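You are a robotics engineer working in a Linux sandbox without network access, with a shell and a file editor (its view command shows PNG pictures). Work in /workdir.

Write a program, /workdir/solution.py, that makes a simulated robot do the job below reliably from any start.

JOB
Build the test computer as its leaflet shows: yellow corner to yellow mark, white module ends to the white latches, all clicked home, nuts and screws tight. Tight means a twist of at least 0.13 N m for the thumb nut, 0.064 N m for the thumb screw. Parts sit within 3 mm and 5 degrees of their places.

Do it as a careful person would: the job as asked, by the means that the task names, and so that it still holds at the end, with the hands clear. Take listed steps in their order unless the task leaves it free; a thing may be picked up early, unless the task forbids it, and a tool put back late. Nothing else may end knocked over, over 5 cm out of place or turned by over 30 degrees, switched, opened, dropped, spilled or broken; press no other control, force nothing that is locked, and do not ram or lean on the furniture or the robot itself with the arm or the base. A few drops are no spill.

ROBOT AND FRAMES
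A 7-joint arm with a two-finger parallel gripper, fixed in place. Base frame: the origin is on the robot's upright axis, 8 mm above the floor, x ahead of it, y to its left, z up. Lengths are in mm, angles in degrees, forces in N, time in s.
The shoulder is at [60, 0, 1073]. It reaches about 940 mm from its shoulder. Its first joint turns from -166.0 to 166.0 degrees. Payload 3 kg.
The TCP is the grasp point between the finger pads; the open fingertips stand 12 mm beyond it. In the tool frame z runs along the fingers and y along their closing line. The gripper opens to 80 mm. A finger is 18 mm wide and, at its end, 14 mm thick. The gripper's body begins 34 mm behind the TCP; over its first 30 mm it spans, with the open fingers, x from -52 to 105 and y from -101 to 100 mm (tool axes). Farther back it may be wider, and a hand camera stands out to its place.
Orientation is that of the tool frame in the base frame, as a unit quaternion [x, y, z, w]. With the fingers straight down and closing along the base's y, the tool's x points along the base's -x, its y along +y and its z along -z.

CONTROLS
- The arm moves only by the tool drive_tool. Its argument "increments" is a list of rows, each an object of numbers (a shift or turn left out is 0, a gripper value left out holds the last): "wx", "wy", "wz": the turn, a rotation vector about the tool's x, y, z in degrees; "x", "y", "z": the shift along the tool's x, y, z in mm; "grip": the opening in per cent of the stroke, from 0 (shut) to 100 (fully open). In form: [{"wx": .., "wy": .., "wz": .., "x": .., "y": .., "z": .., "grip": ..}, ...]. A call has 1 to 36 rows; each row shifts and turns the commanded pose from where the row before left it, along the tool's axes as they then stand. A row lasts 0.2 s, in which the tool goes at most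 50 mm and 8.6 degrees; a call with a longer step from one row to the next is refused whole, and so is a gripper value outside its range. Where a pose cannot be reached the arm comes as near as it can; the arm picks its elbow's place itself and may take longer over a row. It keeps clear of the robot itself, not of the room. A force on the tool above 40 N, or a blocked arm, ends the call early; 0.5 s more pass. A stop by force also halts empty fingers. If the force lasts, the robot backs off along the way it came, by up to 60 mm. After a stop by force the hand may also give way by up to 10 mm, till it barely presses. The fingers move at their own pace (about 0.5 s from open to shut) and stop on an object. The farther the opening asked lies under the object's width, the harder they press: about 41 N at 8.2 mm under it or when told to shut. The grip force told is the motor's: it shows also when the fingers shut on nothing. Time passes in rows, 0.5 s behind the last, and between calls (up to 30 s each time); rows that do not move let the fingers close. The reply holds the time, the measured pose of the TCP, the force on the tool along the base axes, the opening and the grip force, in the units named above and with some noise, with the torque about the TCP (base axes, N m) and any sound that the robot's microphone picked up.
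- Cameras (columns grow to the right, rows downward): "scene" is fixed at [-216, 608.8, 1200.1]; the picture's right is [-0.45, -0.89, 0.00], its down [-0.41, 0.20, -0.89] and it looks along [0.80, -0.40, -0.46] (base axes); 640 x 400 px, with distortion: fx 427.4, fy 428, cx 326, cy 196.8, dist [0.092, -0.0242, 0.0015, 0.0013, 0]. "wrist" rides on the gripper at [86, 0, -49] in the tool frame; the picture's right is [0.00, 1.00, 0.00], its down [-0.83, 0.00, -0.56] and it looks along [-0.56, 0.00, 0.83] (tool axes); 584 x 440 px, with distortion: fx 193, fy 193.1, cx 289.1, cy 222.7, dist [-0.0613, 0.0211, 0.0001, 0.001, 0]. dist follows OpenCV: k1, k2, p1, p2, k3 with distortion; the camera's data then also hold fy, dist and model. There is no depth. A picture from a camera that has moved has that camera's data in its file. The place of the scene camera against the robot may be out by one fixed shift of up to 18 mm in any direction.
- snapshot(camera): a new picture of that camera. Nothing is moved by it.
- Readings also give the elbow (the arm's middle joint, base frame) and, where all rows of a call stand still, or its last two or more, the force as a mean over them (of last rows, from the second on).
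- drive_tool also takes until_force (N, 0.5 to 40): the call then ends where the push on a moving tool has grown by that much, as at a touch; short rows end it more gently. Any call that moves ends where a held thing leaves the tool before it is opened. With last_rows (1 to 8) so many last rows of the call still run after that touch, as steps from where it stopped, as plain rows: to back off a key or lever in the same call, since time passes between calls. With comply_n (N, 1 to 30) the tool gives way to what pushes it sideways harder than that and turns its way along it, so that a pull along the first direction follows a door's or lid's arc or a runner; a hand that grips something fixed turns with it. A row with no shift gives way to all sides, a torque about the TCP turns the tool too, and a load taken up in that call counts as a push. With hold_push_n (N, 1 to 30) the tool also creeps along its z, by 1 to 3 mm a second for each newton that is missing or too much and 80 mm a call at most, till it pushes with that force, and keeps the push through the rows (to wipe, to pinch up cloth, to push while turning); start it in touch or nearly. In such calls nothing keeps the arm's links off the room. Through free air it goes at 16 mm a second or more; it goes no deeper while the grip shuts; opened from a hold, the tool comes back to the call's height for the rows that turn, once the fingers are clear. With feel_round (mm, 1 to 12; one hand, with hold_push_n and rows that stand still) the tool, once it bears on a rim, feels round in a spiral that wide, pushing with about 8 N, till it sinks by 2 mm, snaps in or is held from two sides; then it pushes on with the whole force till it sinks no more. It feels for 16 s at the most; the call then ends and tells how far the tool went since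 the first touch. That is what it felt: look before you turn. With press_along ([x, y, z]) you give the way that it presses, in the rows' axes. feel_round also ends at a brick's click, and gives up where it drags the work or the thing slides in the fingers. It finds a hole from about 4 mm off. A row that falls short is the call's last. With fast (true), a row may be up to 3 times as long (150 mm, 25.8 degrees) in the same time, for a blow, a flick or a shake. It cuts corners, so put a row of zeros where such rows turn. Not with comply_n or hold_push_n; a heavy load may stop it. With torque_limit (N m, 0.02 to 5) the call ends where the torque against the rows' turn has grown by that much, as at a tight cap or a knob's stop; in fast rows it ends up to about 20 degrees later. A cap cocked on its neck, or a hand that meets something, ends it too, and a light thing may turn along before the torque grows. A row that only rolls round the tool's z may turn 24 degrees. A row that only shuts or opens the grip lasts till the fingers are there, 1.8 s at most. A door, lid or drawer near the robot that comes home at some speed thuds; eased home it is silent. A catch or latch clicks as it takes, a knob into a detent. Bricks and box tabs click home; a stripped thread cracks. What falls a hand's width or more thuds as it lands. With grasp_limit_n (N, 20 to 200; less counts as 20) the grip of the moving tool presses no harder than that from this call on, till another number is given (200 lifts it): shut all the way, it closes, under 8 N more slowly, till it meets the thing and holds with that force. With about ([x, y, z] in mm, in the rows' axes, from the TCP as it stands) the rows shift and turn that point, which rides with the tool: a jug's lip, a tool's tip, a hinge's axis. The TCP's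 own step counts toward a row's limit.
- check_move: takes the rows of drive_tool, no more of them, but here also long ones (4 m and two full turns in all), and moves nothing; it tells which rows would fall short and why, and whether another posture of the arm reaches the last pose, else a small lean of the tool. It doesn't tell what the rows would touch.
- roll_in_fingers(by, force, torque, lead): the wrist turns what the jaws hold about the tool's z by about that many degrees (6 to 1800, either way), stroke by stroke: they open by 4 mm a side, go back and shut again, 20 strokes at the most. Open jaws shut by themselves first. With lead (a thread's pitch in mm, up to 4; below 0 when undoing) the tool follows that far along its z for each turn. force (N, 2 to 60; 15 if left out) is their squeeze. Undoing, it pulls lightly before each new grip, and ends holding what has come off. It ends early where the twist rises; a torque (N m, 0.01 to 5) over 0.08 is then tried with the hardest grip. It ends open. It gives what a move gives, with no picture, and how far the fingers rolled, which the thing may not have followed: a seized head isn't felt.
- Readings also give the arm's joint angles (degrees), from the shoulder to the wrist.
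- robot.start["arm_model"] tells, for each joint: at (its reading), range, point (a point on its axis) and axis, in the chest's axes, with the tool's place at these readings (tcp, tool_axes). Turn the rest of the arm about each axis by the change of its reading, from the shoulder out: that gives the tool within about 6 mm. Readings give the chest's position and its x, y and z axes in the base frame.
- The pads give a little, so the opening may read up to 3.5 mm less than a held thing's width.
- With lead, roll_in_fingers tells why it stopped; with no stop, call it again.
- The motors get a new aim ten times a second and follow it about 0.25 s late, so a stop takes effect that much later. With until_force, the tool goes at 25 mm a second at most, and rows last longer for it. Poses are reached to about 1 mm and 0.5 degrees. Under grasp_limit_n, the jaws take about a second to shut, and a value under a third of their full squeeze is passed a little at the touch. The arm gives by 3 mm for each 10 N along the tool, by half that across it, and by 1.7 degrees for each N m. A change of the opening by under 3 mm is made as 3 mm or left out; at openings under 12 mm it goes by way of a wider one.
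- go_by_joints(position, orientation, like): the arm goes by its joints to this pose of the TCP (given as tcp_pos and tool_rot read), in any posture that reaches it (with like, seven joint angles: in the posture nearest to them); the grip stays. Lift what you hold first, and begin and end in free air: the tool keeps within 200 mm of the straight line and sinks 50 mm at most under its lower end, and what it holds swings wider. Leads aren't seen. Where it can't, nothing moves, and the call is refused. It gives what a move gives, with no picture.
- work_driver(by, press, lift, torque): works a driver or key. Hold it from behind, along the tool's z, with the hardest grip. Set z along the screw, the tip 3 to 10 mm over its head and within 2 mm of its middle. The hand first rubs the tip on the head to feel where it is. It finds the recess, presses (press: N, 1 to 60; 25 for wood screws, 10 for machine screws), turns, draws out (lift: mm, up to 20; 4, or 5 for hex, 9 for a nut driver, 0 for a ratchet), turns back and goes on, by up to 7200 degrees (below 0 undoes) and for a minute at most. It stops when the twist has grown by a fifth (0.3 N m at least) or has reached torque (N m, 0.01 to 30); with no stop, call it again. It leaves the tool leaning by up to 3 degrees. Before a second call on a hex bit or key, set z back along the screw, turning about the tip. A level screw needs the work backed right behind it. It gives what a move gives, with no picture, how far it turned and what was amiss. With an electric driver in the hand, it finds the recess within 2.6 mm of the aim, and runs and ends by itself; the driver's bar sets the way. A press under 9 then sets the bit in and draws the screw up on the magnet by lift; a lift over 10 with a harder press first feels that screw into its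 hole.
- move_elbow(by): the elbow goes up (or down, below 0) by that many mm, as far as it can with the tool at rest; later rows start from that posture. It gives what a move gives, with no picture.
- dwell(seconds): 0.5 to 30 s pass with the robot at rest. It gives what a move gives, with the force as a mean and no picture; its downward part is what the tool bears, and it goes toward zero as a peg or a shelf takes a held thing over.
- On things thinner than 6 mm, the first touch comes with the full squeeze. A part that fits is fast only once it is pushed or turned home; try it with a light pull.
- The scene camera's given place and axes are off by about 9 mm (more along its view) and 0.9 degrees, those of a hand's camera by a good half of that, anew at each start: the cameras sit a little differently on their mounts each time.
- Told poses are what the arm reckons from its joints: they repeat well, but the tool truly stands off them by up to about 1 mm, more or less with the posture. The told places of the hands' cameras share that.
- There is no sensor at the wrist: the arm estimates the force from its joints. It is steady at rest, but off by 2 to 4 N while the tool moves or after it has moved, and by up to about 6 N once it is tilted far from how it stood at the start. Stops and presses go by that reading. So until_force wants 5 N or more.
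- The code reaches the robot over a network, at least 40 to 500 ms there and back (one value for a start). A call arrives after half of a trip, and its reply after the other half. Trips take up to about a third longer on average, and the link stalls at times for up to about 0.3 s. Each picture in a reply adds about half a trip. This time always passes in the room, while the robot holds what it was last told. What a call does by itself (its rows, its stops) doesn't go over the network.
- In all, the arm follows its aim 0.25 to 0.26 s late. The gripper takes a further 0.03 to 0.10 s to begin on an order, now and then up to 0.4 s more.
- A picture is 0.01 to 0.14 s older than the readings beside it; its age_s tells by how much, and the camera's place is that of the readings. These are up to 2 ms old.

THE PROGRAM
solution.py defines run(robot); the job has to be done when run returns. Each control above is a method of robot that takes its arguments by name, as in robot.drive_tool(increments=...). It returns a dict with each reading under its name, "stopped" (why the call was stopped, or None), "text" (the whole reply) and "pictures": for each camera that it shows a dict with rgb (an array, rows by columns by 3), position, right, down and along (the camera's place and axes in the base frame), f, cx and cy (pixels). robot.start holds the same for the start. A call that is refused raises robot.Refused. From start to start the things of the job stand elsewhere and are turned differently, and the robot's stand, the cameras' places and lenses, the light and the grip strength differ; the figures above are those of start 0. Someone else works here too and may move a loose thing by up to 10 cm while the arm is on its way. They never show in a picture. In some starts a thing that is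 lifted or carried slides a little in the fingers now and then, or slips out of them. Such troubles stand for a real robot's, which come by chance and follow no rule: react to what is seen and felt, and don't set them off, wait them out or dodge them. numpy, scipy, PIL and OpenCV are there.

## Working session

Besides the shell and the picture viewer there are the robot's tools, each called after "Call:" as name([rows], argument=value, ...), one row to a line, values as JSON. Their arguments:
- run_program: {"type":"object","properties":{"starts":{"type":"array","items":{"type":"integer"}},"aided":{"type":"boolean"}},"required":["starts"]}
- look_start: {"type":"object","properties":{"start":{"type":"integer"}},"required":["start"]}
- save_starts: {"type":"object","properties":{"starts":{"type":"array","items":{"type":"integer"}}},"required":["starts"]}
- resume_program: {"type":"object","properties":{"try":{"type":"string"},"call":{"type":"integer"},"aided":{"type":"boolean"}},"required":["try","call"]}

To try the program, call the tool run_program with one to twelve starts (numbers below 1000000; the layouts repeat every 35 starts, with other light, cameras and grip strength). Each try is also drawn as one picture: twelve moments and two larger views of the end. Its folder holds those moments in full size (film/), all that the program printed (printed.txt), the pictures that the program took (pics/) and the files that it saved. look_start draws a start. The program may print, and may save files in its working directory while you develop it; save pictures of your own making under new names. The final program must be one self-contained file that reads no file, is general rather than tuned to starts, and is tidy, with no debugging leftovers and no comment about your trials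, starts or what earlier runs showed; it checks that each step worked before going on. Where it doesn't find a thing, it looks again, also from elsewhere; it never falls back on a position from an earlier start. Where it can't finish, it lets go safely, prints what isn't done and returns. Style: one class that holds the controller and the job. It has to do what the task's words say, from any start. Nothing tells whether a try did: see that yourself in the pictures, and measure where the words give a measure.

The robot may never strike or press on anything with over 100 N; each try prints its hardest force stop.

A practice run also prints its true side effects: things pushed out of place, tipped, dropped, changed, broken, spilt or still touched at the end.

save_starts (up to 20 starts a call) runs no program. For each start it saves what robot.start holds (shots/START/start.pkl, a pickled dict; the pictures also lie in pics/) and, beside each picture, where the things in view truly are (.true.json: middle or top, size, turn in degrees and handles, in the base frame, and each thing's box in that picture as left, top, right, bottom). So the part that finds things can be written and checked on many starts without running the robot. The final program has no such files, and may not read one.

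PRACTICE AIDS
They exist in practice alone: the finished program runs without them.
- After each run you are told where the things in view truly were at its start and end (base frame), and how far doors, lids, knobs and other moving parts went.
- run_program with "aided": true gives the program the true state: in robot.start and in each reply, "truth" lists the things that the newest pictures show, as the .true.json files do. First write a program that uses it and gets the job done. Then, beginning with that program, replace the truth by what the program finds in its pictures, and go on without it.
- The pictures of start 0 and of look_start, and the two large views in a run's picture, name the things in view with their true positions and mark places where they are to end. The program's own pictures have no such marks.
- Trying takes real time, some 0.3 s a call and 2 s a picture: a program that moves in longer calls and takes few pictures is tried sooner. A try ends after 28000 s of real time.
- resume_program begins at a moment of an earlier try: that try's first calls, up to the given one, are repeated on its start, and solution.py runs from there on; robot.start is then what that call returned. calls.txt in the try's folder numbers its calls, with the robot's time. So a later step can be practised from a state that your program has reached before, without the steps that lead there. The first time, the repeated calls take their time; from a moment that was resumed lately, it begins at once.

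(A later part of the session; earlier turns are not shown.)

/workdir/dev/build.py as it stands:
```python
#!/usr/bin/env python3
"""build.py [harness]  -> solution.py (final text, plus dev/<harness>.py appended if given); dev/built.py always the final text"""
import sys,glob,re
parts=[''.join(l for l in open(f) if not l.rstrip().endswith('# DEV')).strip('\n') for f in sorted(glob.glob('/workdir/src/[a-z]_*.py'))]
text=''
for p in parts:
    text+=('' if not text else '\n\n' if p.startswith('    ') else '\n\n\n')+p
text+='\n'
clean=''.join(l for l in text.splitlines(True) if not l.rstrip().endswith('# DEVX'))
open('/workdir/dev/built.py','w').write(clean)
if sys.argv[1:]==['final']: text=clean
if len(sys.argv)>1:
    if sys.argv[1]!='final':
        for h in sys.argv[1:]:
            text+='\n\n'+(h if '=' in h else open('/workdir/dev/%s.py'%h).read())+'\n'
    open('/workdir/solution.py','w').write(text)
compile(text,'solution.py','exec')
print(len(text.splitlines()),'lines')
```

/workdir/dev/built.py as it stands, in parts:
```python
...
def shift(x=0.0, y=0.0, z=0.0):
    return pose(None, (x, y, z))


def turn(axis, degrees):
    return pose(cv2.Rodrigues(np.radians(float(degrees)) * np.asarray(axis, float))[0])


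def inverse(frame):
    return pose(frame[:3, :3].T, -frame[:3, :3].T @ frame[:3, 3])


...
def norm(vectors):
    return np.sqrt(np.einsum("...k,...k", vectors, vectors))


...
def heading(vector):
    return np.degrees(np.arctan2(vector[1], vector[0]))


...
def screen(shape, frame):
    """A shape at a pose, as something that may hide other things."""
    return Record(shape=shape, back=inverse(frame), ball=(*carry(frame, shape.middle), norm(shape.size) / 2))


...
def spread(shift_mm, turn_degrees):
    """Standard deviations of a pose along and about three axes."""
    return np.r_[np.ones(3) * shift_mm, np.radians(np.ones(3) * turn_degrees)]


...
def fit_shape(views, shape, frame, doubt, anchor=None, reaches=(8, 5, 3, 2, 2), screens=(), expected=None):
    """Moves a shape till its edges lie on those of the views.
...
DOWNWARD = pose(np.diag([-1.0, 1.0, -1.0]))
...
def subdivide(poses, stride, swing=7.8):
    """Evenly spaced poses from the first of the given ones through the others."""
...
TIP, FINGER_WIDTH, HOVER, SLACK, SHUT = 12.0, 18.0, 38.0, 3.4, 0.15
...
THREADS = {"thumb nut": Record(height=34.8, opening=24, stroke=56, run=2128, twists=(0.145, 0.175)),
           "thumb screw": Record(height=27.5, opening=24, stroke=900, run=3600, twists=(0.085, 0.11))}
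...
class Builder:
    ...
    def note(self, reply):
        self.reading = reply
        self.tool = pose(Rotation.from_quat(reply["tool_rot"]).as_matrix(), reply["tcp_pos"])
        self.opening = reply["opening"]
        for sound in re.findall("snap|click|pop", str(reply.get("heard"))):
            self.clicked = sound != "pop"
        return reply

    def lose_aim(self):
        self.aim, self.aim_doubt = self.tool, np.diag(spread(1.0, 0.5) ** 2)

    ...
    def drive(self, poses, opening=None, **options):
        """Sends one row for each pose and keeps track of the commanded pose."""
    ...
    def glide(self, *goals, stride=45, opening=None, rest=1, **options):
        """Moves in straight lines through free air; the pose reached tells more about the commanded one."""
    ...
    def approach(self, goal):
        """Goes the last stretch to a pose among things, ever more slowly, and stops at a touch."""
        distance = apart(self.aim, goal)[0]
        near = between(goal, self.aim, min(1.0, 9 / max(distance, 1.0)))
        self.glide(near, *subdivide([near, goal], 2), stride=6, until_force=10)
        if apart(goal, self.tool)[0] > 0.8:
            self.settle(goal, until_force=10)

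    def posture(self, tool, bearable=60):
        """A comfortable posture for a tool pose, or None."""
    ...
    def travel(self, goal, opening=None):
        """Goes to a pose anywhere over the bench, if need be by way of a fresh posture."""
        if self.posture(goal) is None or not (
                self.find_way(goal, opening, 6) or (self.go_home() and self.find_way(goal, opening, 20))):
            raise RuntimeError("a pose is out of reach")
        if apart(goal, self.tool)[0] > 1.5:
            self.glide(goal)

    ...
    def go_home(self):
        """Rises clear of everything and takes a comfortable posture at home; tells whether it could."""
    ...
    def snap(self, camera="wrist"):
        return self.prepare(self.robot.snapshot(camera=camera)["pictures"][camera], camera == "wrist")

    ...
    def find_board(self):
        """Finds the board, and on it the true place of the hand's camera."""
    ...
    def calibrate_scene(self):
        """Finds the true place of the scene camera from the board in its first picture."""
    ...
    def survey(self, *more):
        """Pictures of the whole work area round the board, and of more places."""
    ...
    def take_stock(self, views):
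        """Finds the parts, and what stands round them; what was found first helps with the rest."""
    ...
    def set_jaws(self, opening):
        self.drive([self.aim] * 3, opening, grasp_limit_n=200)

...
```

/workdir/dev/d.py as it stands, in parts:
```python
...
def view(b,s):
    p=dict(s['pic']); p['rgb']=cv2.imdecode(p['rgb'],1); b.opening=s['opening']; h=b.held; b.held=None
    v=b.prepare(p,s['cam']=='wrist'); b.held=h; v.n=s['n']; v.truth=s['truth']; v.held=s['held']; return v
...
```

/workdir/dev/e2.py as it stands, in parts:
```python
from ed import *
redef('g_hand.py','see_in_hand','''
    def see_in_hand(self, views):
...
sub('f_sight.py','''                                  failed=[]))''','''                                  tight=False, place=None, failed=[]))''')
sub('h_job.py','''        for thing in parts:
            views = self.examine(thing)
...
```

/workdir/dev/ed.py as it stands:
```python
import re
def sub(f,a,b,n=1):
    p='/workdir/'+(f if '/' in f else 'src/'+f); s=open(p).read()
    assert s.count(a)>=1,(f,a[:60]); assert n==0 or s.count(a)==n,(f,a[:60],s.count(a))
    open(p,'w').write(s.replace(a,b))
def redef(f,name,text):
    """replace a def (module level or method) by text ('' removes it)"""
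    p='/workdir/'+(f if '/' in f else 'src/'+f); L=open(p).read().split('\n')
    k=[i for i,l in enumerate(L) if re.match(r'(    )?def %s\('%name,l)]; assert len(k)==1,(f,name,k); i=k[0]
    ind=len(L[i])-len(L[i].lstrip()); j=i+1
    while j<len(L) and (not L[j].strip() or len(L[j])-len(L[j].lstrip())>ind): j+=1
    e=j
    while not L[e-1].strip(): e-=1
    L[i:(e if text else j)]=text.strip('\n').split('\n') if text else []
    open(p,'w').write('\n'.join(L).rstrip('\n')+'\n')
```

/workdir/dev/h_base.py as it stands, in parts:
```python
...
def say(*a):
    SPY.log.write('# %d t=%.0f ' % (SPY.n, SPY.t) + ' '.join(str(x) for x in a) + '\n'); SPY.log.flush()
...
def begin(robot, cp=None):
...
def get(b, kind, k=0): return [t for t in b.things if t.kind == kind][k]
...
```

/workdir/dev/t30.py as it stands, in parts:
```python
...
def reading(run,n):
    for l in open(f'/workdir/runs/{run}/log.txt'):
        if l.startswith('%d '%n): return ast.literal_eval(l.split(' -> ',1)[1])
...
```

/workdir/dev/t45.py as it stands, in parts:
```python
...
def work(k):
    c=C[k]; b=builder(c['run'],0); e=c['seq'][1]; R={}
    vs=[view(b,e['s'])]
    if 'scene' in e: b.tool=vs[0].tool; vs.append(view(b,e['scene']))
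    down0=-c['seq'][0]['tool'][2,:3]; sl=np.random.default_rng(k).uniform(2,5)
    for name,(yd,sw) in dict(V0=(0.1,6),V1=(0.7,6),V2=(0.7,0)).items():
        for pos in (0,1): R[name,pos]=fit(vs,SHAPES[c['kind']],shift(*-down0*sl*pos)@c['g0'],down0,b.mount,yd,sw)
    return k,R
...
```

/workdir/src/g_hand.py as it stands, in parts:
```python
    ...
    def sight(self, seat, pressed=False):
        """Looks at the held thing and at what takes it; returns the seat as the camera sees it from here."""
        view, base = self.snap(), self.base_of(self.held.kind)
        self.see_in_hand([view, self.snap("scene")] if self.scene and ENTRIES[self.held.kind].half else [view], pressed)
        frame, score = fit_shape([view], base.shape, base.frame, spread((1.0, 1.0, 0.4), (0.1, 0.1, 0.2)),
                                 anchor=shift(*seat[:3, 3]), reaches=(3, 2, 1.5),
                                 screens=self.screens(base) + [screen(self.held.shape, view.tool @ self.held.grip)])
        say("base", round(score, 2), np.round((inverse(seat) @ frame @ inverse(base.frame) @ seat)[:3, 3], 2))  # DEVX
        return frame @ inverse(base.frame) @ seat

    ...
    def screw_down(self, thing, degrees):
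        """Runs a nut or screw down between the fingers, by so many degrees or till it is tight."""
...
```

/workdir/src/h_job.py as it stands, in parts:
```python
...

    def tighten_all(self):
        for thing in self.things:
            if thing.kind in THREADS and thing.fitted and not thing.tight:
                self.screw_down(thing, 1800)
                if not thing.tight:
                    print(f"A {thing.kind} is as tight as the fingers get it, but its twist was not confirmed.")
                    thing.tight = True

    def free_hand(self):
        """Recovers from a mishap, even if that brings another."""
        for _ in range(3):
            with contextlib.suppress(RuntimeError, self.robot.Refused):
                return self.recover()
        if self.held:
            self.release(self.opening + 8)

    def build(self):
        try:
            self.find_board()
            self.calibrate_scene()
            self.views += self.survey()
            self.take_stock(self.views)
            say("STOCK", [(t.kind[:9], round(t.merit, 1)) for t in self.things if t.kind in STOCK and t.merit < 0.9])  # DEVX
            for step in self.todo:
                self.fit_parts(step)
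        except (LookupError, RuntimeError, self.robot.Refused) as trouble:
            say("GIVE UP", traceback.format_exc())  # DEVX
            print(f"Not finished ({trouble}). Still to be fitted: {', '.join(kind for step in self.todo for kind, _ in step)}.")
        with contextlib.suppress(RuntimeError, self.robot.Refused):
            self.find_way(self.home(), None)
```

```bash
cd /workdir; cat src/d_finding.py
```

```text
# ---------------------------------------------------------------- finding things

def joined(members):
    """One shape from kinds and their offsets."""
    return make_shape([Record(**{**vars(solid), "low": solid.low + offset, "high": solid.high + offset})
                       for kind, offset in members for solid in SHAPES[kind].solids], 3)


GROUPS = {"modules in their tray": [("module tray", (0, 0, 0))] + [("memory module", (x, 0, 6)) for x in (-39, -13, 13, 39)],
          "processor on its stand": [("processor stand", (0, 0, 0)), ("processor", (0, 0, 13))],
          "stick in its stand": [("stick stand", (0, 0, 0)), ("boot stick", (0, 0, 5))]}
SHAPES.update({name: joined(members) for name, members in GROUPS.items()})


def resting(kind, *tilts):
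    """The poses in which a thing with these tilts touches a level at zero, under its middle."""
    frames = [tilt @ shift(*-SHAPES[kind].middle) for tilt in tilts or [np.eye(4)]]
    return [shift(z=-carry(frame, outline(SHAPES[kind]))[:, 2].min()) @ frame for frame in frames]


def traits(kind, paint, radius, usual, *tilts):
    """How a thing is found: as a spot of a paint and radius, in a resting pose, with about the usual merit."""
    return kind, Record(paint=paint, radius=radius, usual=usual, rests=resting(kind, *tilts))


UPRIGHT, ON_HEAD, FLAT = np.eye(4), turn(X, 180), (turn(Y, 90), turn(Y, -90))
CARD_TILTS = (UPRIGHT, *FLAT, turn(Y, 55), turn(Y, -55))
TRAITS = dict([
    traits("modules in their tray", "blue", 35, 0.1),
    traits("stick in its stand", "orange", 6, 0.18), traits("cooler fan", "copper", 14, 0.3),
    traits("screw stand", "pink", 14, 0.45), traits("card rack", "pink", 35, 0.25),
    traits("graphics card", "red", 20, 0.16, *CARD_TILTS), traits("sound card", "yellow", 20, 0.19, *CARD_TILTS),
    traits("network card", "green", 18, 0.11, *CARD_TILTS), traits("processor on its stand", "any", 16, 0.08),
    traits("heat sink", "fins", 22, 0.13), traits("thumb nut", "yellow", 6, 0.18, FLAT[0], UPRIGHT, ON_HEAD),
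    traits("thumb screw", "nickel", 6, 0.17, FLAT[0], ON_HEAD), traits("processor", "any", 16, 0.1),
    traits("memory module", "blue", 16, 0.11, UPRIGHT, *FLAT),
    traits("boot stick", "orange", 7, 0.18, turn(X, 90), turn(Y, 90), ON_HEAD)])
STOCK = ["modules in their tray", "stick in its stand", "cooler fan", "screw stand", "graphics card", "card rack",
         "sound card", "network card", "processor on its stand", "heat sink"] + 2 * ["thumb nut"] + 3 * ["thumb screw"]
NESTED = [{"card rack", kind} for kind in CARD_SLOTS] + [
    {"module tray", "memory module"}, {"stick stand", "boot stick"}, {"screw stand", "thumb screw"}]
GREYS = ["nickel", "white", "metal", "fins", "any"]
LOOKALIKES = {"nickel": GREYS, "fins": GREYS + ["black"], "any": GREYS + list(HUES)[1:], "copper": ["orange"], "orange": ["copper"]}
LEVEL = (1e-3, 1e-3)


def sharpness(view, points):
    """How well a view shows these places on the bench: best from near and from straight above."""
    toward = view.eye[:3, 3] - points
    return (toward[..., 2] / norm(toward)) ** 3 * (200 / norm(toward)) ** 2


def best_views(views, kind, place, screens):
    count = 5 if kind in CARD_SLOTS else 3
    ring = place + np.array([Z / 2, X, -X, Y, -Y]) * (TRAITS[kind].radius + 6)
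    worth = [sharpness(view, place) * np.mean(in_sight(view, ring, screens)) ** 2 for view in views]
    return [views[k] for k in np.argsort(worth)[::-1][:count] if worth[k] > 0.08 * max(worth)]


def votes_for(views, kind, grid, screens):
    """How much the views show a thing's paint, and none of the screens, round the places of a level grid (3 mm wide)."""
    trait, points = TRAITS[kind], grid.reshape(-1, 3)
    weights, values = np.zeros((2, len(views), len(points)), np.float32)
    for view, weight, value in zip(views, weights, values):
        sharp = sharpness(view, points)
        index = np.flatnonzero(sharp > 0.03)
        pixels = project(view, points[index])
        weight[index] = sharp[index] ** (0.3 if kind in CARD_SLOTS else 1) * (free_range(view, pixels) > 500)
        value[index] = showing(colours(view, pixels), trait.paint)
    hot = np.sum(weights * values, 0) > 0.1 * np.sum(weights, 0)
    for view, weight in zip(views, weights):
        index = np.flatnonzero(hot & (weight > 0))
        weight[index] *= in_sight(view, points[index], screens, 3.0, 0.5)
    votes = (hot * np.sum(weights * values, 0) / (np.sum(weights, 0) + 0.08)).reshape(grid.shape[:2])
    votes, around = (cv2.GaussianBlur(votes, (0, 0), trait.radius / share) for share in (4.5, 1.5))
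    return votes - around * (trait.paint in ("nickel", "any"))


def spots(views, kind, grid, heights, screens):
    """Places at these heights over a grid at which a thing seems to be, the likeliest first; mere rims count less."""
    levels = np.array([votes_for(views, kind, grid + height * Z, screens) for height in heights])
    votes, points = levels.max(0), grid + np.array(heights)[levels.argmax(0), None] * Z
    peaks = (votes == ndimage.maximum_filter(votes, 2 * (TRAITS[kind].radius // 3) + 5)) & (votes > 0.08)
    if TRAITS[kind].paint == "nickel":
        votes = votes * np.sqrt(np.abs(cv2.cornerMinEigenVal(np.maximum(votes, 0), 9)))
    return points[peaks][np.argsort(-votes[peaks])]


def surroundings(views, shape, frame, paint, screens):
    """The share of a band round a shape's outline that shows a paint; on other things it counts half."""
    values = []
    for view in views:
        middle = carry(frame, shape.middle)
        facing = pose(axes_from(middle - view.eye[:3, 3], view.eye[:3, 0]), middle)
        points = carry(frame, outline(shape))
        ways = carry(facing, [(np.cos(angle), np.sin(angle), 0) for angle in np.arange(24) * np.pi / 12]) - middle
        corners = points[np.argmax(points @ ways.T, axis=0)] + 9 * ways
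        band = np.vstack([corners + share * (np.roll(corners, 1, axis=0) - corners) for share in (0, 0.25, 0.5, 0.75)])
        band = band[free_range(view, project(view, band)) > 500]
        bare = in_sight(view, band, screens, 3.0, -90.0)
        values.append(showing(colours(view, project(view, band)), paint) * np.where(bare, 1, 0.5))
    return np.sum(np.concatenate(values)) / (sum(map(len, values)) + 10)


def telling_views(views, shape, frame, screens):
    """The views that show most of a shape, the best first."""
    worth = []
    for view in views:
        toward = view.eye[:3, 3] - carry(frame, shape.middle)
        worth.append(exposed(view, shape, frame[None], screens)[1].sum() * toward[2] / norm(toward) ** 3)
    return [views[k] for k in np.argsort(worth)[::-1] if worth[k] > 0.12 * max(max(worth), 1e-9)]


def judge(views, kind, frame, doubt, screens, reaches=(5, 3, 2, 1.5)):
    """Fits a thing from a guessed pose; a merit of about 1 tells that its edges and paints then agree."""
    shape, trait = SHAPES[kind], TRAITS[kind]
    views = telling_views(views, shape, frame, screens)[:7]
    if not views:
        return Record(frame=frame, merit=0.0)
    frame, score = fit_shape(views[:4], shape, frame, doubt, reaches=reaches, screens=screens)
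    share = agreement(views, shape, frame[None], screens)[1][0]
    spill = surroundings(views[:3], shape, frame, trait.paint, screens)
    seen, whole = (sum(exposed(view, shape, frame[None], each)[1].sum() for view in views[:3]) for each in (screens, ()))
    score *= min(1.0, 3 * seen / (whole + 1e-9))
    return Record(frame=frame, merit=score * ((0.5 + share / 2) * (1 - spill)) ** 2 / trait.usual)


def leeway(kind, askew=False):
    """How far a thing may be from a guessed pose, be it askew or at rest on a level."""
    size = SHAPES[kind].size.max()
    if kind in CARD_SLOTS and not askew:
        return spread((8, 8, 3), (6, 6, 8))
    return spread(min(size / 10, 7), 8) if askew else spread((size / 14, size / 14, 0.4), (*LEVEL, 8))


def twins(kind, frame, askew=False):
    """Poses in which a thing looks much the same."""
    shape, flips = SHAPES[kind], []
    if askew or kind in (*CARD_SLOTS, "memory module", "boot stick"):
        flips += [turn(axis, 180) for axis in (X, Y, Z)]
    if askew and shape.size[1] > 125:
        flips += [shift(y=side) for side in (-24, -12, 12, 24)]
    if "processor" in kind:
        flips += [turn(Z, angle) for angle in (90, 180, 270)]
    elif kind in ("heat sink", "cooler fan"):
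        flips += [turn(Z, 90)] + [shift(*5 * way) for way in (X, -X, Y, -Y)]
    elif kind == "modules in their tray":
        flips += [turn(Z, 180)]
    middle = shape.middle if shape.round[0] else (shape.low[0] + shape.high[0]) / 2
    return [frame @ shift(*middle) @ flip @ shift(*-middle) for flip in flips]


def best_fit(views, kind, found, screens, askew):
    """The best pose for a thing, from roughly found ones and the twins of the best of them."""
    doubt = leeway(kind, askew)
    best = max((judge(views, kind, each.frame, doubt, screens) for each in found), key=lambda each: each.merit)
    frames = [best.frame] + twins(kind, best.frame, askew) if best.merit > 0.15 else []
    return max([best] + [judge(views, kind, frame, doubt, screens, (8, 5, 3, 2, 1.5)) for frame in frames],
               key=lambda each: each.merit)


def find_resting(views, kind, place, level, screens):
    """The best pose for a thing that rests on a level near a place."""
    small, span, doubt = SHAPES[kind].size.max() < 30, TRAITS[kind].radius // 17, leeway(kind)
    offsets = list(itertools.product(np.arange(-span, span + 1) * 21, repeat=2))
    found, chosen = [], best_views(views, kind, place, screens)
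    for rest in TRAITS[kind].rests:
        turned = [turn(Z, yaw) @ rest for yaw in range(0, 360, 15)]
        guesses = [shift(place[0] + x, place[1] + y, level + 5 * (doubt[2] > 1)) @ each
                   for each in turned for x, y in offsets]
        found += search_shape(chosen, SHAPES[kind], guesses, doubt, keep=(1 if abs(rest[2, 2]) > 0.9 else 9) if small else 3)
    return best_fit(views, kind, sorted(found, key=lambda each: -each.share)[:11 if small else 5], screens, False)


def find_tumbled(views, masked, kind, place, screens):
    """The best pose for a thing that lies anyhow about a place; the masked views leave out what looks like it."""
    shape, chance, count = SHAPES[kind], np.random.default_rng(0), 8000
    guesses = np.tile(np.eye(4), (count, 1, 1))
    guesses[:, :3, :3] = Rotation.from_quat(chance.normal(size=(count, 4))).as_matrix()
    within = shape.middle + chance.uniform(-0.3, 0.3, (count, 3)) * shape.size
    guesses[:, :3, 3] = place + chance.normal(size=(count, 3)) * (2, 2, 5) - np.einsum("kij,kj->ki", guesses[:, :3, :3], within)
    found = search_shape(best_views(masked, kind, place, screens), shape, guesses, 1.3 * leeway(kind, True), 12, 14)
    return best_fit(views, kind, found, screens, True)
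```

```bash
cd /workdir/dev; export OMP_NUM_THREADS=1 OPENBLAS_NUM_THREADS=1
cat > e4.py <<'E'
from ed import *
sub('g_hand.py','''        frame, score = fit_shape([view], base.shape, base.frame, spread((1.0, 1.0, 0.4), (0.1, 0.1, 0.2)),
                                 anchor=shift(*seat[:3, 3]), reaches=(3, 2, 1.5),
                                 screens=self.screens(base) + [screen(self.held.shape, view.tool @ self.held.grip)])
        say("base", round(score, 2),''','''        frame, _ = fit_shape([view], base.shape, base.frame, spread((1.0, 1.0, 0.4), (0.1, 0.1, 0.2)),
                             anchor=shift(*seat[:3, 3]), reaches=(3, 2, 1.5),
                             screens=self.screens(base) + [screen(self.held.shape, view.tool @ self.held.grip)])
        say("base", round(_, 2),''')
sub('h_job.py','''    def build(self):
        try:
            self.find_board()
            self.calibrate_scene()
            self.views += self.survey()
            self.take_stock(self.views)
''','''    def get_ready(self, tries=2):
        """Finds the board and all that is on the bench; if that fails, it starts afresh."""
        try:
            self.find_board()
            self.calibrate_scene()
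            self.views += self.survey()
            self.take_stock(self.views)
        except (LookupError, RuntimeError, ValueError, self.robot.Refused):
            say("AFRESH", traceback.format_exc())  # DEVX
            if not (tries and self.go_home()):
                raise
            self.get_ready(tries - 1)

    def build(self):
        """Does the job; whatever comes of it, the hand ends empty and clear of the work."""
        try:
            self.get_ready()
''')
sub('h_job.py','''        except (LookupError, RuntimeError, self.robot.Refused) as trouble:
            say("GIVE UP", traceback.format_exc())  # DEVX
            print(f"Not finished ({trouble}). Still to be fitted: {', '.join(kind for step in self.todo for kind, _ in step)}.")
''','''        except Exception as trouble:
            say("GIVE UP", traceback.format_exc())  # DEVX
            undone = [f"tighten a {thing.kind}" for thing in self.loose()]
            undone += [f"fit a {kind}" for step in self.todo for kind, _ in step]
            print(f"Not finished ({trouble}). Still to do: {', '.join(undone)}.")
            self.free_hand()
''')
sub('h_job.py','''    def tighten_all(self):
        for thing in self.things:
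            if thing.kind in THREADS and thing.fitted and not thing.tight:
                self.screw_down(thing, 1800)
                if not thing.tight:
                    print(f"A {thing.kind} is as tight as the fingers get it, but its twist was not confirmed.")
                    thing.tight = True
''','''    def loose(self):
        return [thing for thing in self.things if thing.kind in THREADS and thing.fitted and not thing.tight]

    def tighten_all(self):
        for thing in self.loose():
            self.screw_down(thing, 1800)
            if not thing.tight:
                print(f"A {thing.kind} is as tight as the fingers get it, but its twist was not confirmed.")
                thing.tight = True
''')
E
python3 e4.py; cd ..; python3 dev/build.py h_base h_full; grep -h -E "^# .*rolled" runs/048_start252/log.txt runs/048_start271/log.txt| cut -c1-330 | sed -E 's/ypr \[[^]]*\]//' | head -30
```

```text
2489 lines
# 544 t=1212 rolled 0.145 [ 0.  -0.3 -0.1]  F [-0.55, -0.46, 2.86] T [-0.05, -0.04, -0.06] op 26.7 {'stopped': 'the twist at the wrist rose to the torque asked for', 'fingers rolled': 45.0, 'strokes': 2}
# 546 t=1227 rolled 0.175 [0.1 0.1 0. ]  F [1.16, -0.08, 4.68] T [-0.05, 0.14, -0.08] op 27.7 {'fingers rolled': 56.0, 'strokes': 2}
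# 555 t=1259 rolled 0.145 [ 0.2  0.1 -0.4]  F [2.37, 2.42, 1.7] T [-0.3, 0.28, -0.1] op 27.7 {'stopped': 'the twist at the wrist rose to the torque asked for', 'fingers rolled': 23.0, 'strokes': 2}
# 557 t=1275 rolled 0.175 [-0.5  0.   0. ]  F [1.74, -0.2, 4.41] T [-0.01, 0.19, -0.1] op 27.1 {'fingers rolled': 56.0, 'strokes': 2}
# 559 t=1292 rolled 0.175 [ 0.2 -0.2  0. ]  F [1.06, -0.51, 3.15] T [-0.03, 0.19, -0.23] op 27.7 {'fingers rolled': 56.0, 'strokes': 2}
# 1044 t=2010 rolled 0.085 [ 0.7 -0.1 -1.9]  F [2.02, -0.15, 3.49] T [-0.04, 0.26, 0.01] op 22.1 {'fingers rolled': 900.0, 'strokes': 7}
# 1046 t=2074 rolled 0.085 [ 0.3 -0.  -3.1]  F [1.84, -0.69, 4.32] T [-0.08, 0.25, -0.01] op 22.1 {'fingers rolled': 900.0, 'strokes': 7}
# 1048 t=2118 rolled 0.085 [ 0.6 -0.1 -1.4]  F [3.5, -0.09, 2.04] T [-0.17, 0.3, 0.1] op 21.8 {'stopped': 'the twist at the wrist rose to the torque asked for', 'fingers rolled': 325.0, 'strokes': 6}
# 1050 t=2130 rolled 0.11 [0.3 0.5 0.2]  F [2.98, -1.14, 3.25] T [0.02, 0.26, -0.01] op 22.1 {'stopped': 'the twist at the wrist rose to the torque asked for', 'fingers rolled': 2.0, 'strokes': 2}
# 1141 t=2329 rolled 0.085 [ 0.4  0.  -1.9]  F [2.53, -0.01, 5.25] T [-0.05, 0.25, 0.01] op 22.1 {'fingers rolled': 900.0, 'strokes': 7}
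# 1143 t=2391 rolled 0.085 [ 0.   0.5 -1.5]  F [2.56, 1.82, 3.21] T [-0.17, 0.16, 0.17] op 22.1 {'fingers rolled': 900.0, 'strokes': 7}
# 1145 t=2428 rolled 0.085 [ 0.5 -0.1 -0.3]  F [1.0, 0.52, 1.32] T [-0.01, 0.07, 0.06] op 22.1 {'stopped': 'the twist at the wrist rose to the torque asked for', 'fingers rolled': 334.0, 'strokes': 5}
# 1147 t=2440 rolled 0.11 [ 0.4  0.1 -0.1]  F [2.06, -0.64, 4.02] T [-0.04, 0.25, -0.04] op 21.8 {'stopped': 'the twist at the wrist rose to the torque asked for', 'fingers rolled': 2.0, 'strokes': 2}
# 1258 t=2662 rolled 0.085 [ 0.3 -0.  -2.4]  F [2.16, 0.25, 3.11] T [-0.13, 0.41, 0.12] op 22.1 {'fingers rolled': 900.0, 'strokes': 7}
# 1260 t=2724 rolled 0.085 [ 0.3  0.1 -1.7]  F [2.76, -0.68, 3.61] T [0.08, 0.26, 0.0] op 22.1 {'fingers rolled': 900.0, 'strokes': 7}
# 1262 t=2760 rolled 0.085 [0.2 0.4 0.5]  F [1.33, 1.5, 2.97] T [-0.13, 0.16, -0.04] op 21.8 {'stopped': 'the twist at the wrist rose to the torque asked for', 'fingers rolled': 335.0, 'strokes': 5}
# 1264 t=2772 rolled 0.11 [0.2 0.5 0.4]  F [2.85, -0.99, 2.44] T [-0.05, 0.41, -0.04] op 22.1 {'stopped': 'the twist at the wrist rose to the torque asked for', 'fingers rolled': 2.0, 'strokes': 2}
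# 481 t=1227 rolled 0.145 [ 0.   0.1 -0.4]  F [2.05, 1.52, -0.31] T [-0.27, -0.05, 0.09] op 27.8 {'stopped': 'the twist at the wrist rose to the torque asked for', 'fingers rolled': 40.0, 'strokes': 2}
# 493 t=1280 rolled 0.145 [-0.5  0.  -0.2]  F [-0.02, 1.62, -1.28] T [-0.37, -0.29, 0.03] op 27.8 {'fingers rolled': 56.0, 'strokes': 2}
# 495 t=1294 rolled 0.145 [-0.5  0.5 -0.3]  F [0.3, 0.67, -0.81] T [-0.38, -0.11, 0.12] op 27.8 {'stopped': 'the twist at the wrist rose to the torque asked for', 'fingers rolled': 2.0, 'strokes': 2}
# 497 t=1310 rolled 0.175 [-0.6 -0.2 -0.3]  F [-0.46, 0.36, 1.25] T [-0.22, -0.24, 0.0] op 27.8 {'fingers rolled': 56.0, 'strokes': 2}
# 499 t=1326 rolled 0.175 [-0.2  0.2 -0.5]  F [-0.67, 2.56, -0.64] T [-0.45, -0.19, 0.13] op 27.8 {'fingers rolled': 56.0, 'strokes': 2}
# 976 t=2151 rolled 0.085 [-0.2  0.9 -1.4]  F [-2.72, 2.21, -0.12] T [-0.39, -0.32, 0.04] op 22.2 {'fingers rolled': 900.0, 'strokes': 7}
# 978 t=2215 rolled 0.085 [-0.4  0.6 -3.4]  F [0.26, 1.04, -0.08] T [-0.18, -0.09, 0.13] op 22.0 {'fingers rolled': 900.0, 'strokes': 7}
# 980 t=2251 rolled 0.085 [0.2 0.4 0.9]  F [0.86, 2.06, 0.25] T [-0.33, 0.06, 0.06] op 22.0 {'stopped': 'the twist at the wrist rose to the torque asked for', 'fingers rolled': 359.0, 'strokes': 5}
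# 982 t=2265 rolled 0.11 [-0.2 -0.  -0.2]  F [1.28, 0.28, -0.58] T [-0.05, 0.08, 0.21] op 22.0 {'stopped': 'the twist at the wrist rose to the torque asked for', 'fingers rolled': 11.0, 'strokes': 2}
# 1057 t=2453 rolled 0.085 [-0.3 -0.1 -2.7]  F [-1.07, 1.05, -0.44] T [-0.24, -0.08, 0.05] op 22.0 {'fingers rolled': 900.0, 'strokes': 7}
# 1059 t=2517 rolled 0.085 [-0.4  0.1 -1.9]  F [0.95, 0.05, 0.01] T [-0.15, 0.03, 0.07] op 22.0 {'fingers rolled': 900.0, 'strokes': 7}
# 1061 t=2553 rolled 0.085 [-0.6  0.2 -0.3]  F [-0.47, 1.37, 2.88] T [-0.19, 0.0, -0.08] op 22.0 {'stopped': 'the twist at the wrist rose to the torque asked for', 'fingers rolled': 344.0, 'strokes': 5}
# 1063 t=2567 rolled 0.11 [-0.4  0.8 -0.4]  F [0.49, 1.02, 0.35] T [-0.31, 0.13, 0.1] op 22.0 {'stopped': 'the twist at the wrist rose to the torque asked for', 'fingers rolled': 20.0, 'strokes': 2}
```

```bash
cd /workdir; grep -h "as tight" runs/04*/printed.txt | wc -l; cat > dev/h_twist.py <<'E'
class Done(BaseException): pass
def run(robot):
    b = begin(robot)
    def tighten_all():
        if not b.loose(): return
        for thing in b.loose():
            thread = THREADS[thing.kind]
            over = b.board @ shift(*thing.place) @ shift(z=thread.height)
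            tools = [over @ turn(Z, yaw + 28) @ DOWNWARD for yaw in (90, 270)]
            tool = next((each for each in tools if b.posture(each) and b.posture(each @ turn(Z, 60))), tools[0])
            b.travel(tool @ shift(z=-HOVER), thread.opening); b.approach(tool)
            def yaw():
                b.snap(); T = [x for x in SPY.truth if x['name'] == 'thumb nut']
                x = min(T, key=lambda x: norm(over[:3, 3] - x['centre'])); B = [x['yaw'] for x in SPY.truth if 'frame' in x['name']]
                return x['yaw'], x['centre'][2], B
            def roll(stroke, twist):
                b.glide(tool, opening=thread.opening, rest=0)
                r = b.note(b.robot.roll_in_fingers(by=stroke, force=15, lead=0.8, torque=twist)); b.lose_aim()
                say('TW', twist, r.get('fingers rolled'), r.get('strokes'), r['stopped'], r.get('heard'), yaw())
                return "torque asked for" in str(r["stopped"])
            say('TW begin', yaw())
            any(roll(56, 0.145) for _ in range(20))
            any(roll(56, 0.175) for _ in range(2))
            say('TW --- beyond the program')
            for tw in (0.13, 0.15, 0.175, 0.21):
                roll(56, tw)
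            b.glide(tool, opening=thread.opening); b.set_jaws(0)
            out = []
            for a in (0, -2, -4, -7, -10, -15, -22, -30):
                b.drive([tool @ turn(Z, -a)] * 4); out.append(b.reading['ft_torque'][2])
            say('TW own', b.reading['grip_force'], out); b.set_jaws(24); say('TW after', b.reading['ft_torque'], yaw())
            b.glide(b.aim @ shift(z=-HOVER), stride=10)
        raise Done
    b.tighten_all = tighten_all
    with contextlib.suppress(Done): b.build()
E
python3 dev/build.py h_base h_twist
```

```text
0
2522 lines
```

Call:
run_program(starts=[271,249], aided=true)

```text
start 271: the program ran to its end; ended at 1525 s after 583 calls; force stops 0; side effects: none; picture: runs/049_start271/film.png
truly, at the start (base frame, mm): processor middle [595.0, -75.0, 749.0], turned -64.0 degrees; heat sink middle [910.0, -39.0, 755.0], turned 39.0 degrees; thumb nut middle [456.0, 39.0, 743.0], turned 38.0 degrees; thumb nut middle [509.0, -30.0, 743.0], turned -1.0 degrees; cooler fan middle [645.0, -151.0, 742.0], turned -167.0 degrees; long memory module middle [708.0, 20.0, 759.0], turned -63.0 degrees; long memory module middle [720.0, -4.0, 759.0], turned -63.0 degrees; long memory module middle [732.0, -27.0, 759.0], turned -63.0 degrees; long memory module middle [744.0, -50.0, 759.0], turned -63.0 degrees; graphics card middle [517.0, 480.0, 775.0], turned -56.0 degrees; network card middle [501.0, 523.0, 774.0], turned -56.0 degrees; sound card middle [467.0, 335.0, 751.0], turned -48.0 degrees; thumb screw middle [311.0, 275.0, 741.0], turned -57.0 degrees; thumb screw middle [271.0, 366.0, 741.0], turned 16.0 degrees; thumb screw middle [395.0, 151.0, 741.0], turned -78.0 degrees; boot stick middle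 [745.0, -140.0, 761.0], turned -36.0 degrees
truly, at the end (base frame, mm): processor middle [588.0, 141.0, 762.0], turned -56.0 degrees; heat sink middle [588.0, 141.0, 784.0], turned -56.0 degrees; thumb nut middle [631.0, 170.0, 786.0], turned 82.0 degrees; thumb nut middle [545.0, 112.0, 786.0], turned -92.0 degrees; cooler fan middle [645.0, -151.0, 742.0], turned -167.0 degrees; long memory module middle [708.0, 20.0, 759.0], turned -63.0 degrees; long memory module middle [720.0, -4.0, 759.0], turned -63.0 degrees; long memory module middle [732.0, -27.0, 759.0], turned -63.0 degrees; long memory module middle [744.0, -50.0, 759.0], turned -63.0 degrees; graphics card middle [517.0, 480.0, 775.0], turned -56.0 degrees; network card middle [501.0, 523.0, 774.0], turned -56.0 degrees; sound card middle [467.0, 336.0, 751.0], turned -48.0 degrees; thumb screw middle [311.0, 275.0, 741.0], turned -57.0 degrees; thumb screw middle [271.0, 366.0, 741.0], turned 16.0 degrees; thumb screw middle [395.0, 151.0, 741.0], turned -78.0 degrees; boot stick middle [745.0, -140.0, 761.0], turned -36.0 degrees

start 249: the program ran to its end; ended at 1314 s after 524 calls; force stops 0; side effects: none; picture: runs/049_start249/film.png
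truly, at the start (base frame, mm): processor middle [458.0, 265.0, 761.0], turned -4.0 degrees; heat sink middle [668.0, 411.0, 766.0], turned -105.0 degrees; thumb nut middle [510.0, 324.0, 755.0], turned 105.0 degrees; thumb nut middle [687.0, 249.0, 755.0], turned -154.0 degrees; cooler fan middle [611.0, 329.0, 754.0], turned -35.0 degrees; long memory module middle [487.0, 487.0, 771.0], turned -7.0 degrees; long memory module middle [513.0, 484.0, 771.0], turned -7.0 degrees; long memory module middle [539.0, 481.0, 771.0], turned -7.0 degrees; long memory module middle [565.0, 478.0, 771.0], turned -7.0 degrees; graphics card middle [37.0, 589.0, 786.0], turned -13.0 degrees; network card middle [83.0, 561.0, 757.0], turned -13.0 degrees; sound card middle [-49.0, 615.0, 786.0], turned -13.0 degrees; thumb screw middle [336.0, 662.0, 753.0], turned 105.0 degrees; thumb screw middle [162.0, 312.0, 753.0], turned 71.0 degrees; thumb screw middle [-137.0, 519.0, 753.0], turned 138.0 degrees; boot stick middle [570.0, 245.0, 773.0], turned 4.0 degrees
truly, at the end (base frame, mm): heat sink middle [313.0, 439.0, 796.0], turned -13.0 degrees; thumb nut middle [300.0, 389.0, 797.0], turned -138.0 degrees; thumb nut middle [324.0, 490.0, 797.0], turned 65.0 degrees; cooler fan middle [611.0, 329.0, 754.0], turned -35.0 degrees; long memory module middle [487.0, 487.0, 771.0], turned -7.0 degrees; long memory module middle [513.0, 484.0, 771.0], turned -7.0 degrees; long memory module middle [539.0, 481.0, 771.0], turned -7.0 degrees; long memory module middle [565.0, 478.0, 771.0], turned -7.0 degrees; graphics card middle [37.0, 589.0, 786.0], turned -13.0 degrees; network card middle [83.0, 561.0, 757.0], turned -13.0 degrees; sound card middle [-49.0, 615.0,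 786.0], turned -13.0 degrees; thumb screw middle [336.0, 662.0, 753.0], turned 105.0 degrees; thumb screw middle [162.0, 312.0, 753.0], turned 71.0 degrees; thumb screw middle [-137.0, 519.0, 753.0], turned 138.0 degrees; boot stick middle [570.0, 245.0, 773.0], turned 4.0 degrees; mainboard test frame middle [262.0, 465.0, 792.0], turned -13.0 degrees
```

```bash
cd /workdir; for d in runs/049_*; do echo $d; grep -h " TW " $d/log.txt | sed 's/the twist at the wrist rose to the torque asked for/STOP/' | cut -c1-160; done
```

```text
runs/049_start249
# 452 t=1080 TW begin (-25.0, 797.0, [])
# 455 t=1090 TW 0.145 56.0 1 None None (-81.0, 797.0, [])
# 458 t=1106 TW 0.145 43.0 2 STOP None (-106.0, 797.0, [])
# 461 t=1121 TW 0.175 16.0 2 STOP None (-112.0, 797.0, [])
# 461 t=1121 TW --- beyond the program
# 464 t=1136 TW 0.13 56.0 2 None None (-116.0, 797.0, [])
# 467 t=1150 TW 0.15 0.0 2 STOP None (-118.0, 797.0, [])
# 470 t=1165 TW 0.175 29.0 2 STOP None (-120.0, 797.0, [])
# 473 t=1175 TW 0.21 56.0 1 None None (-121.0, 797.0, [])
# 483 t=1192 TW own 32.5 [-0.09, -0.07, -0.12, 0.05, -0.06, -0.03, -0.21, -0.14]
# 485 t=1194 TW after [0.23, -0.18, -0.21] (-138.0, 797.0, [])
# 490 t=1202 TW begin (100.0, 797.0, [])
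# 493 t=1215 TW 0.145 22.0 2 STOP None (99.0, 797.0, [])
# 496 t=1232 TW 0.175 56.0 2 None None (92.0, 797.0, [])
# 499 t=1242 TW 0.175 56.0 1 None None (84.0, 797.0, [])
# 499 t=1242 TW --- beyond the program
# 502 t=1256 TW 0.13 1.0 2 STOP None (84.0, 797.0, [])
# 505 t=1269 TW 0.15 2.0 2 STOP None (83.0, 797.0, [])
# 508 t=1284 TW 0.175 56.0 2 None None (81.0, 797.0, [])
# 511 t=1294 TW 0.21 56.0 1 None None (80.0, 797.0, [])
# 521 t=1311 TW own 32.9 [-0.06, -0.05, -0.14, -0.09, -0.17, -0.13, -0.15, 0.03]
# 523 t=1312 TW after [0.06, -0.15, -0.13] (65.0, 797.0, [])
runs/049_start271
# 505 t=1250 TW begin (22.0, 786.0, [])
# 508 t=1259 TW 0.145 56.0 1 None None (-34.0, 786.0, [])
# 511 t=1277 TW 0.145 56.0 2 None None (-64.0, 786.0, [])
# 514 t=1293 TW 0.145 22.0 2 STOP None (-67.0, 786.0, [])
# 517 t=1309 TW 0.175 56.0 2 None None (-75.0, 786.0, [])
# 520 t=1327 TW 0.175 56.0 2 None None (-78.0, 786.0, [])
# 520 t=1327 TW --- beyond the program
# 523 t=1341 TW 0.13 2.0 2 STOP None (-80.0, 786.0, [])
# 526 t=1354 TW 0.15 11.0 2 STOP None (-81.0, 786.0, [])
# 529 t=1370 TW 0.175 37.0 2 STOP None (-82.0, 786.0, [])
# 532 t=1380 TW 0.21 56.0 1 None None (-84.0, 786.0, [])
# 542 t=1398 TW own 34.5 [0.07, 0.12, 0.09, 0.07, 0.11, 0.03, 0.21, 0.23]
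# 544 t=1400 TW after [-0.28, 0.03, 0.09] (-92.0, 786.0, [])
# 549 t=1409 TW begin (124.0, 786.0, [])
# 552 t=1423 TW 0.145 17.0 2 STOP None (119.0, 786.0, [])
# 555 t=1433 TW 0.175 56.0 1 None None (112.0, 786.0, [])
# 558 t=1450 TW 0.175 56.0 2 None None (106.0, 786.0, [])
# 558 t=1450 TW --- beyond the program
# 561 t=1460 TW 0.13 56.0 1 None None (102.0, 786.0, [])
# 564 t=1475 TW 0.15 2.0 2 STOP None (101.0, 786.0, [])
# 567 t=1491 TW 0.175 56.0 2 None None (99.0, 786.0, [])
# 570 t=1502 TW 0.21 56.0 1 None None (97.0, 786.0, [])
# 580 t=1521 TW own 33.8 [0.11, 0.17, 0.09, 0.15, 0.15, 0.15, 0.13, 0.14]
# 582 t=1522 TW after [-0.23, -0.01, 0.03] (82.0, 786.0, [])
```

```bash
cd /workdir; grep CHECKPOINT runs/049_start249/log.txt | tail -3; grep -E "^(457|460|466) " runs/049_start249/log.txt | cut -c1-700; grep -E "^ *(457|460)[ :.]" runs/049_start249/calls.txt | cut -c1-600; grep CHECKPOINT runs/048_start249/log.txt | grep "round thumb screw"
```

```text
# 346 t=712 CHECKPOINT over thumb nut
# 360 t=739 CHECKPOINT round thumb nut
# 447 t=1073 CHECKPOINT move done
457 [1243] roll_in_fingers {'by': 56, 'force': 15, 'lead': 0.8, 'torque': 0.145} -> {'stopped': 'the twist at the wrist rose to the torque asked for', 't': 1106.0, 'tcp_pos': [300.5, 389.0, 817.2], 'force': [-0.2, -0.9, -1.0], 'mean force': [-0.26, -1.08, -1.05], 'ft_torque': [0.15, 0.03, -0.16], 'opening': 27.8, 'grip_force': 0.0, 'joint angles': [36.7, 16.0, 19.1, 144.8, -14.7, 20.7, 12.7], 'fingers rolled': 43.0, 'strokes': 2}
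460 [1261] roll_in_fingers {'by': 56, 'force': 15, 'lead': 0.8, 'torque': 0.175} -> {'stopped': 'the twist at the wrist rose to the torque asked for', 't': 1120.7, 'tcp_pos': [300.3, 389.3, 817.1], 'force': [-0.7, 0.5, -0.1], 'mean force': [-0.78, 0.3, -0.09], 'ft_torque': [-0.02, -0.3, -0.09], 'opening': 27.8, 'grip_force': 0.1, 'joint angles': [31.9, 16.6, 23.3, 144.6, -18.4, 21.1, -8.1], 'fingers rolled': 16.0, 'strokes': 2}
466 [1298] roll_in_fingers {'by': 56, 'force': 15, 'lead': 0.8, 'torque': 0.15} -> {'stopped': 'the twist at the wrist rose to the torque asked for', 't': 1149.8, 'tcp_pos': [300.5, 389.2, 816.8], 'force': [1.0, -0.3, 0.1], 'mean force': [0.98, -0.54, 0.12], 'ft_torque': [0.03, 0.17, -0.23], 'opening': 27.8, 'grip_force': 0.0, 'joint angles': [26.9, 17.4, 27.7, 144.3, -22.3, 21.8, -28.9], 'fingers rolled': 0.0, 'strokes': 2}
457 1106.0 s roll_in_fingers
460 1120.7 s roll_in_fingers
# 974 t=1905 CHECKPOINT round thumb screw
# 1086 t=2250 CHECKPOINT round thumb screw
# 1179 t=2553 CHECKPOINT round thumb screw
```

```bash
cd /workdir; cat > dev/h_twist2.py <<'E'
def run(robot):
    b = begin(robot, '049_start249/cp_447')
    for t in b.things: t.wait = 0
    def torque(n=16):
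        v = []
        for _ in range(n):
            b.drive([b.aim]); v.append(b.reading['ft_torque'][2])
        return 'T %.3f sd %.3f first4 %.3f last4 %.3f' % (np.mean(v), np.std(v), np.mean(v[:4]), np.mean(v[-4:]))
    for k, thing in enumerate(b.loose()):
        thread = THREADS[thing.kind]
        over = b.board @ shift(*thing.place) @ shift(z=thread.height)
        tools = [over @ turn(Z, yaw + 28) @ DOWNWARD for yaw in (90, 270)]
        tool = next((each for each in tools if b.posture(each) and b.posture(each @ turn(Z, 60))), tools[0])
        b.travel(tool @ shift(z=-HOVER), thread.opening); b.approach(tool)
        def yaw():
            b.snap(); T = [x for x in SPY.truth if x['name'] == 'thumb nut']
            return min(T, key=lambda x: norm(over[:3, 3] - x['centre']))['yaw']
        def limited(limit, step, total=40):
            start = b.tool
            try: b.drive([b.aim @ turn(Z, a) for a in np.arange(step, total + 0.1, step)], torque_limit=limit); r = 'free'
            except RuntimeError as e: r = 'STOP'
            return '%s %.0f' % (r, heading((inverse(start) @ b.tool)[:, 0]))
        if k == 0:
            for a in (20, 0, 20, 0):
                b.glide(tool @ turn(Z, a)); say('TW air', a, torque())
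            for limit in (0.03, 0.05, 0.07, 0.09, 0.11):
                out = []
                for _ in range(3):
                    out.append(limited(limit, 2)); b.glide(tool @ turn(Z, 20)); b.glide(tool)
                say('TW air limit', limit, out)
            say('TW text', b.reading['text'])
            for stroke in range(5):
                b.glide(tool, opening=24); b.glide(tool @ turn(Z, 4)); say('TW open', yaw(), torque()); b.set_jaws(0)
                for a in ((56,) if stroke == 0 else (14, 24, 34, 44, 54) if stroke < 3 else (30, 56)):
                    b.drive(subdivide([b.aim, tool @ turn(Z, a)], 5, 2.5)); heard = b.reading.get('heard')
                    say('TW grip', a, b.reading['grip_force'], heard, torque(), yaw())
                b.set_jaws(24); say('TW let go', torque(), yaw())
        else:
            say('TW begin', yaw())
            for limit in (0.1, 0.1, 0.1, 0.13, 0.13, 0.13, 0.16, 0.16, 0.16, 0.19, 0.19, 0.19, 0.22, 0.22, 0.25, 0.25, 0.3, 0.3, 0.4):
                b.glide(tool, opening=24); b.set_jaws(0); r = limited(limit, 2); heard = b.reading.get('heard'); b.set_jaws(24)
                say('TW limit', limit, r, heard, yaw())
        b.glide(b.aim @ shift(z=-HOVER), stride=10)
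E
python3 dev/build.py h_base h_twist2
```

```text
2530 lines
```

Call:
resume_program(try="049_start249", call=447, aided=true)

```text
start 249: the program ran to its end; ended at 1786 s after 677 calls; force stops 0; side effects: none; picture: runs/050_start249/film.png
truly, at the start (base frame, mm): processor middle [458.0, 265.0, 761.0], turned -4.0 degrees; heat sink middle [668.0, 411.0, 766.0], turned -105.0 degrees; thumb nut middle [510.0, 324.0, 755.0], turned 105.0 degrees; thumb nut middle [687.0, 249.0, 755.0], turned -154.0 degrees; cooler fan middle [611.0, 329.0, 754.0], turned -35.0 degrees; long memory module middle [487.0, 487.0, 771.0], turned -7.0 degrees; long memory module middle [513.0, 484.0, 771.0], turned -7.0 degrees; long memory module middle [539.0, 481.0, 771.0], turned -7.0 degrees; long memory module middle [565.0, 478.0, 771.0], turned -7.0 degrees; graphics card middle [37.0, 589.0, 786.0], turned -13.0 degrees; network card middle [83.0, 561.0, 757.0], turned -13.0 degrees; sound card middle [-49.0, 615.0, 786.0], turned -13.0 degrees; thumb screw middle [336.0, 662.0, 753.0], turned 105.0 degrees; thumb screw middle [162.0, 312.0, 753.0], turned 71.0 degrees; thumb screw middle [-137.0, 519.0, 753.0], turned 138.0 degrees; boot stick middle [570.0, 245.0, 773.0], turned 4.0 degrees
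truly, at the end (base frame, mm): heat sink middle [313.0, 439.0, 796.0], turned -13.0 degrees; thumb nut middle [300.0, 389.0, 797.0], turned -145.0 degrees; thumb nut middle [324.0, 490.0, 797.0], turned 59.0 degrees; cooler fan middle [611.0, 329.0, 754.0], turned -35.0 degrees; long memory module middle [487.0, 487.0, 771.0], turned -7.0 degrees; long memory module middle [513.0, 484.0, 771.0], turned -7.0 degrees; long memory module middle [539.0, 481.0, 771.0], turned -7.0 degrees; long memory module middle [565.0, 478.0, 771.0], turned -7.0 degrees; graphics card middle [37.0, 589.0, 786.0], turned -13.0 degrees; network card middle [83.0, 561.0, 757.0], turned -13.0 degrees; sound card middle [-49.0, 615.0, 786.0], turned -13.0 degrees; thumb screw middle [336.0, 662.0, 753.0], turned 105.0 degrees; thumb screw middle [162.0, 312.0, 753.0], turned 71.0 degrees; thumb screw middle [-137.0, 519.0, 753.0], turned 138.0 degrees; boot stick middle [570.0, 245.0, 773.0], turned 4.0 degrees; mainboard test frame middle [261.0, 465.0, 792.0], turned -13.0 degrees
```

```bash
cd /workdir; for d in runs/050_*; do echo $d; grep -h " TW " $d/log.txt | cut -d' ' -f5- | cut -c1-500; done
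```

```text
runs/050_start249
air 20 T -0.163 sd 0.010 first4 -0.153 last4 -0.163
air 0 T -0.156 sd 0.007 first4 -0.158 last4 -0.152
air 20 T 0.011 sd 0.012 first4 0.015 last4 0.013
air 0 T -0.064 sd 0.009 first4 -0.057 last4 -0.068
air limit 0.03 ['STOP 3', 'STOP 8', 'STOP 3']
air limit 0.05 ['free 40', 'STOP 16', 'STOP 2']
air limit 0.07 ['STOP 8', 'STOP 3', 'STOP 1']
air limit 0.09 ['STOP 4', 'STOP 2', 'STOP 2']
air limit 0.11 ['free 40', 'STOP 2', 'free 40']
text t: 1219.3
open -25.0 T -0.179 sd 0.015 first4 -0.180 last4 -0.188
grip 56 33.0 None T -0.134 sd 0.028 first4 -0.130 last4 -0.147 -77.0
let go T -0.146 sd 0.012 first4 -0.158 last4 -0.143 -77.0
open -77.0 T -0.043 sd 0.011 first4 -0.053 last4 -0.043
grip 14 32.9 None T -0.046 sd 0.035 first4 -0.035 last4 -0.040 -87.0
grip 24 33.1 None T -0.154 sd 0.028 first4 -0.130 last4 -0.168 -97.0
grip 34 32.8 None T -0.133 sd 0.016 first4 -0.133 last4 -0.138 -98.0
grip 44 32.6 None T -0.118 sd 0.034 first4 -0.128 last4 -0.110 -104.0
grip 54 32.6 None T -0.144 sd 0.038 first4 -0.128 last4 -0.155 -113.0
let go T -0.164 sd 0.012 first4 -0.170 last4 -0.168 -113.0
open -113.0 T -0.094 sd 0.012 first4 -0.098 last4 -0.092
grip 14 32.9 None T -0.001 sd 0.028 first4 -0.015 last4 -0.007 -114.0
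grip 24 32.9 None T -0.208 sd 0.036 first4 -0.177 last4 -0.240 -115.0
grip 34 32.9 None T -0.037 sd 0.038 first4 -0.010 last4 -0.055 -122.0
grip 44 33.3 None T -0.051 sd 0.017 first4 -0.048 last4 -0.055 -131.0
grip 54 33.2 None T -0.101 sd 0.035 first4 -0.090 last4 -0.095 -138.0
let go T -0.176 sd 0.009 first4 -0.175 last4 -0.175 -138.0
open -138.0 T -0.193 sd 0.011 first4 -0.180 last4 -0.200
grip 30 33.1 None T -0.084 sd 0.046 first4 -0.062 last4 -0.125 -140.0
grip 56 33.2 None T -0.086 sd 0.030 first4 -0.087 last4 -0.107 -142.0
let go T -0.161 sd 0.010 first4 -0.168 last4 -0.160 -142.0
open -142.0 T -0.108 sd 0.010 first4 -0.103 last4 -0.107
grip 30 32.6 None T -0.056 sd 0.058 first4 -0.005 last4 -0.135 -144.0
grip 56 32.8 None T -0.034 sd 0.042 first4 -0.043 last4 -0.073 -145.0
let go T -0.062 sd 0.009 first4 -0.062 last4 -0.065 -145.0
begin 100.0
limit 0.1 STOP 1 None 98.0
limit 0.1 STOP 1 None 96.0
limit 0.1 STOP 3 None 93.0
limit 0.13 free 40 None 68.0
limit 0.13 STOP 0 None 68.0
limit 0.13 STOP 1 None 68.0
limit 0.16 STOP 4 None 68.0
limit 0.16 STOP -0 None 68.0
limit 0.16 STOP 0 None 67.0
limit 0.19 STOP 1 None 67.0
limit 0.19 STOP 1 None 67.0
limit 0.19 STOP 1 None 66.0
limit 0.22 STOP 1 None 66.0
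limit 0.22 free 40 None 64.0
limit 0.25 STOP 3 None 63.0
limit 0.25 STOP 2 None 63.0
limit 0.3 STOP 9 None 62.0
limit 0.3 STOP 36 None 60.0
limit 0.4 STOP 9 None 59.0
```

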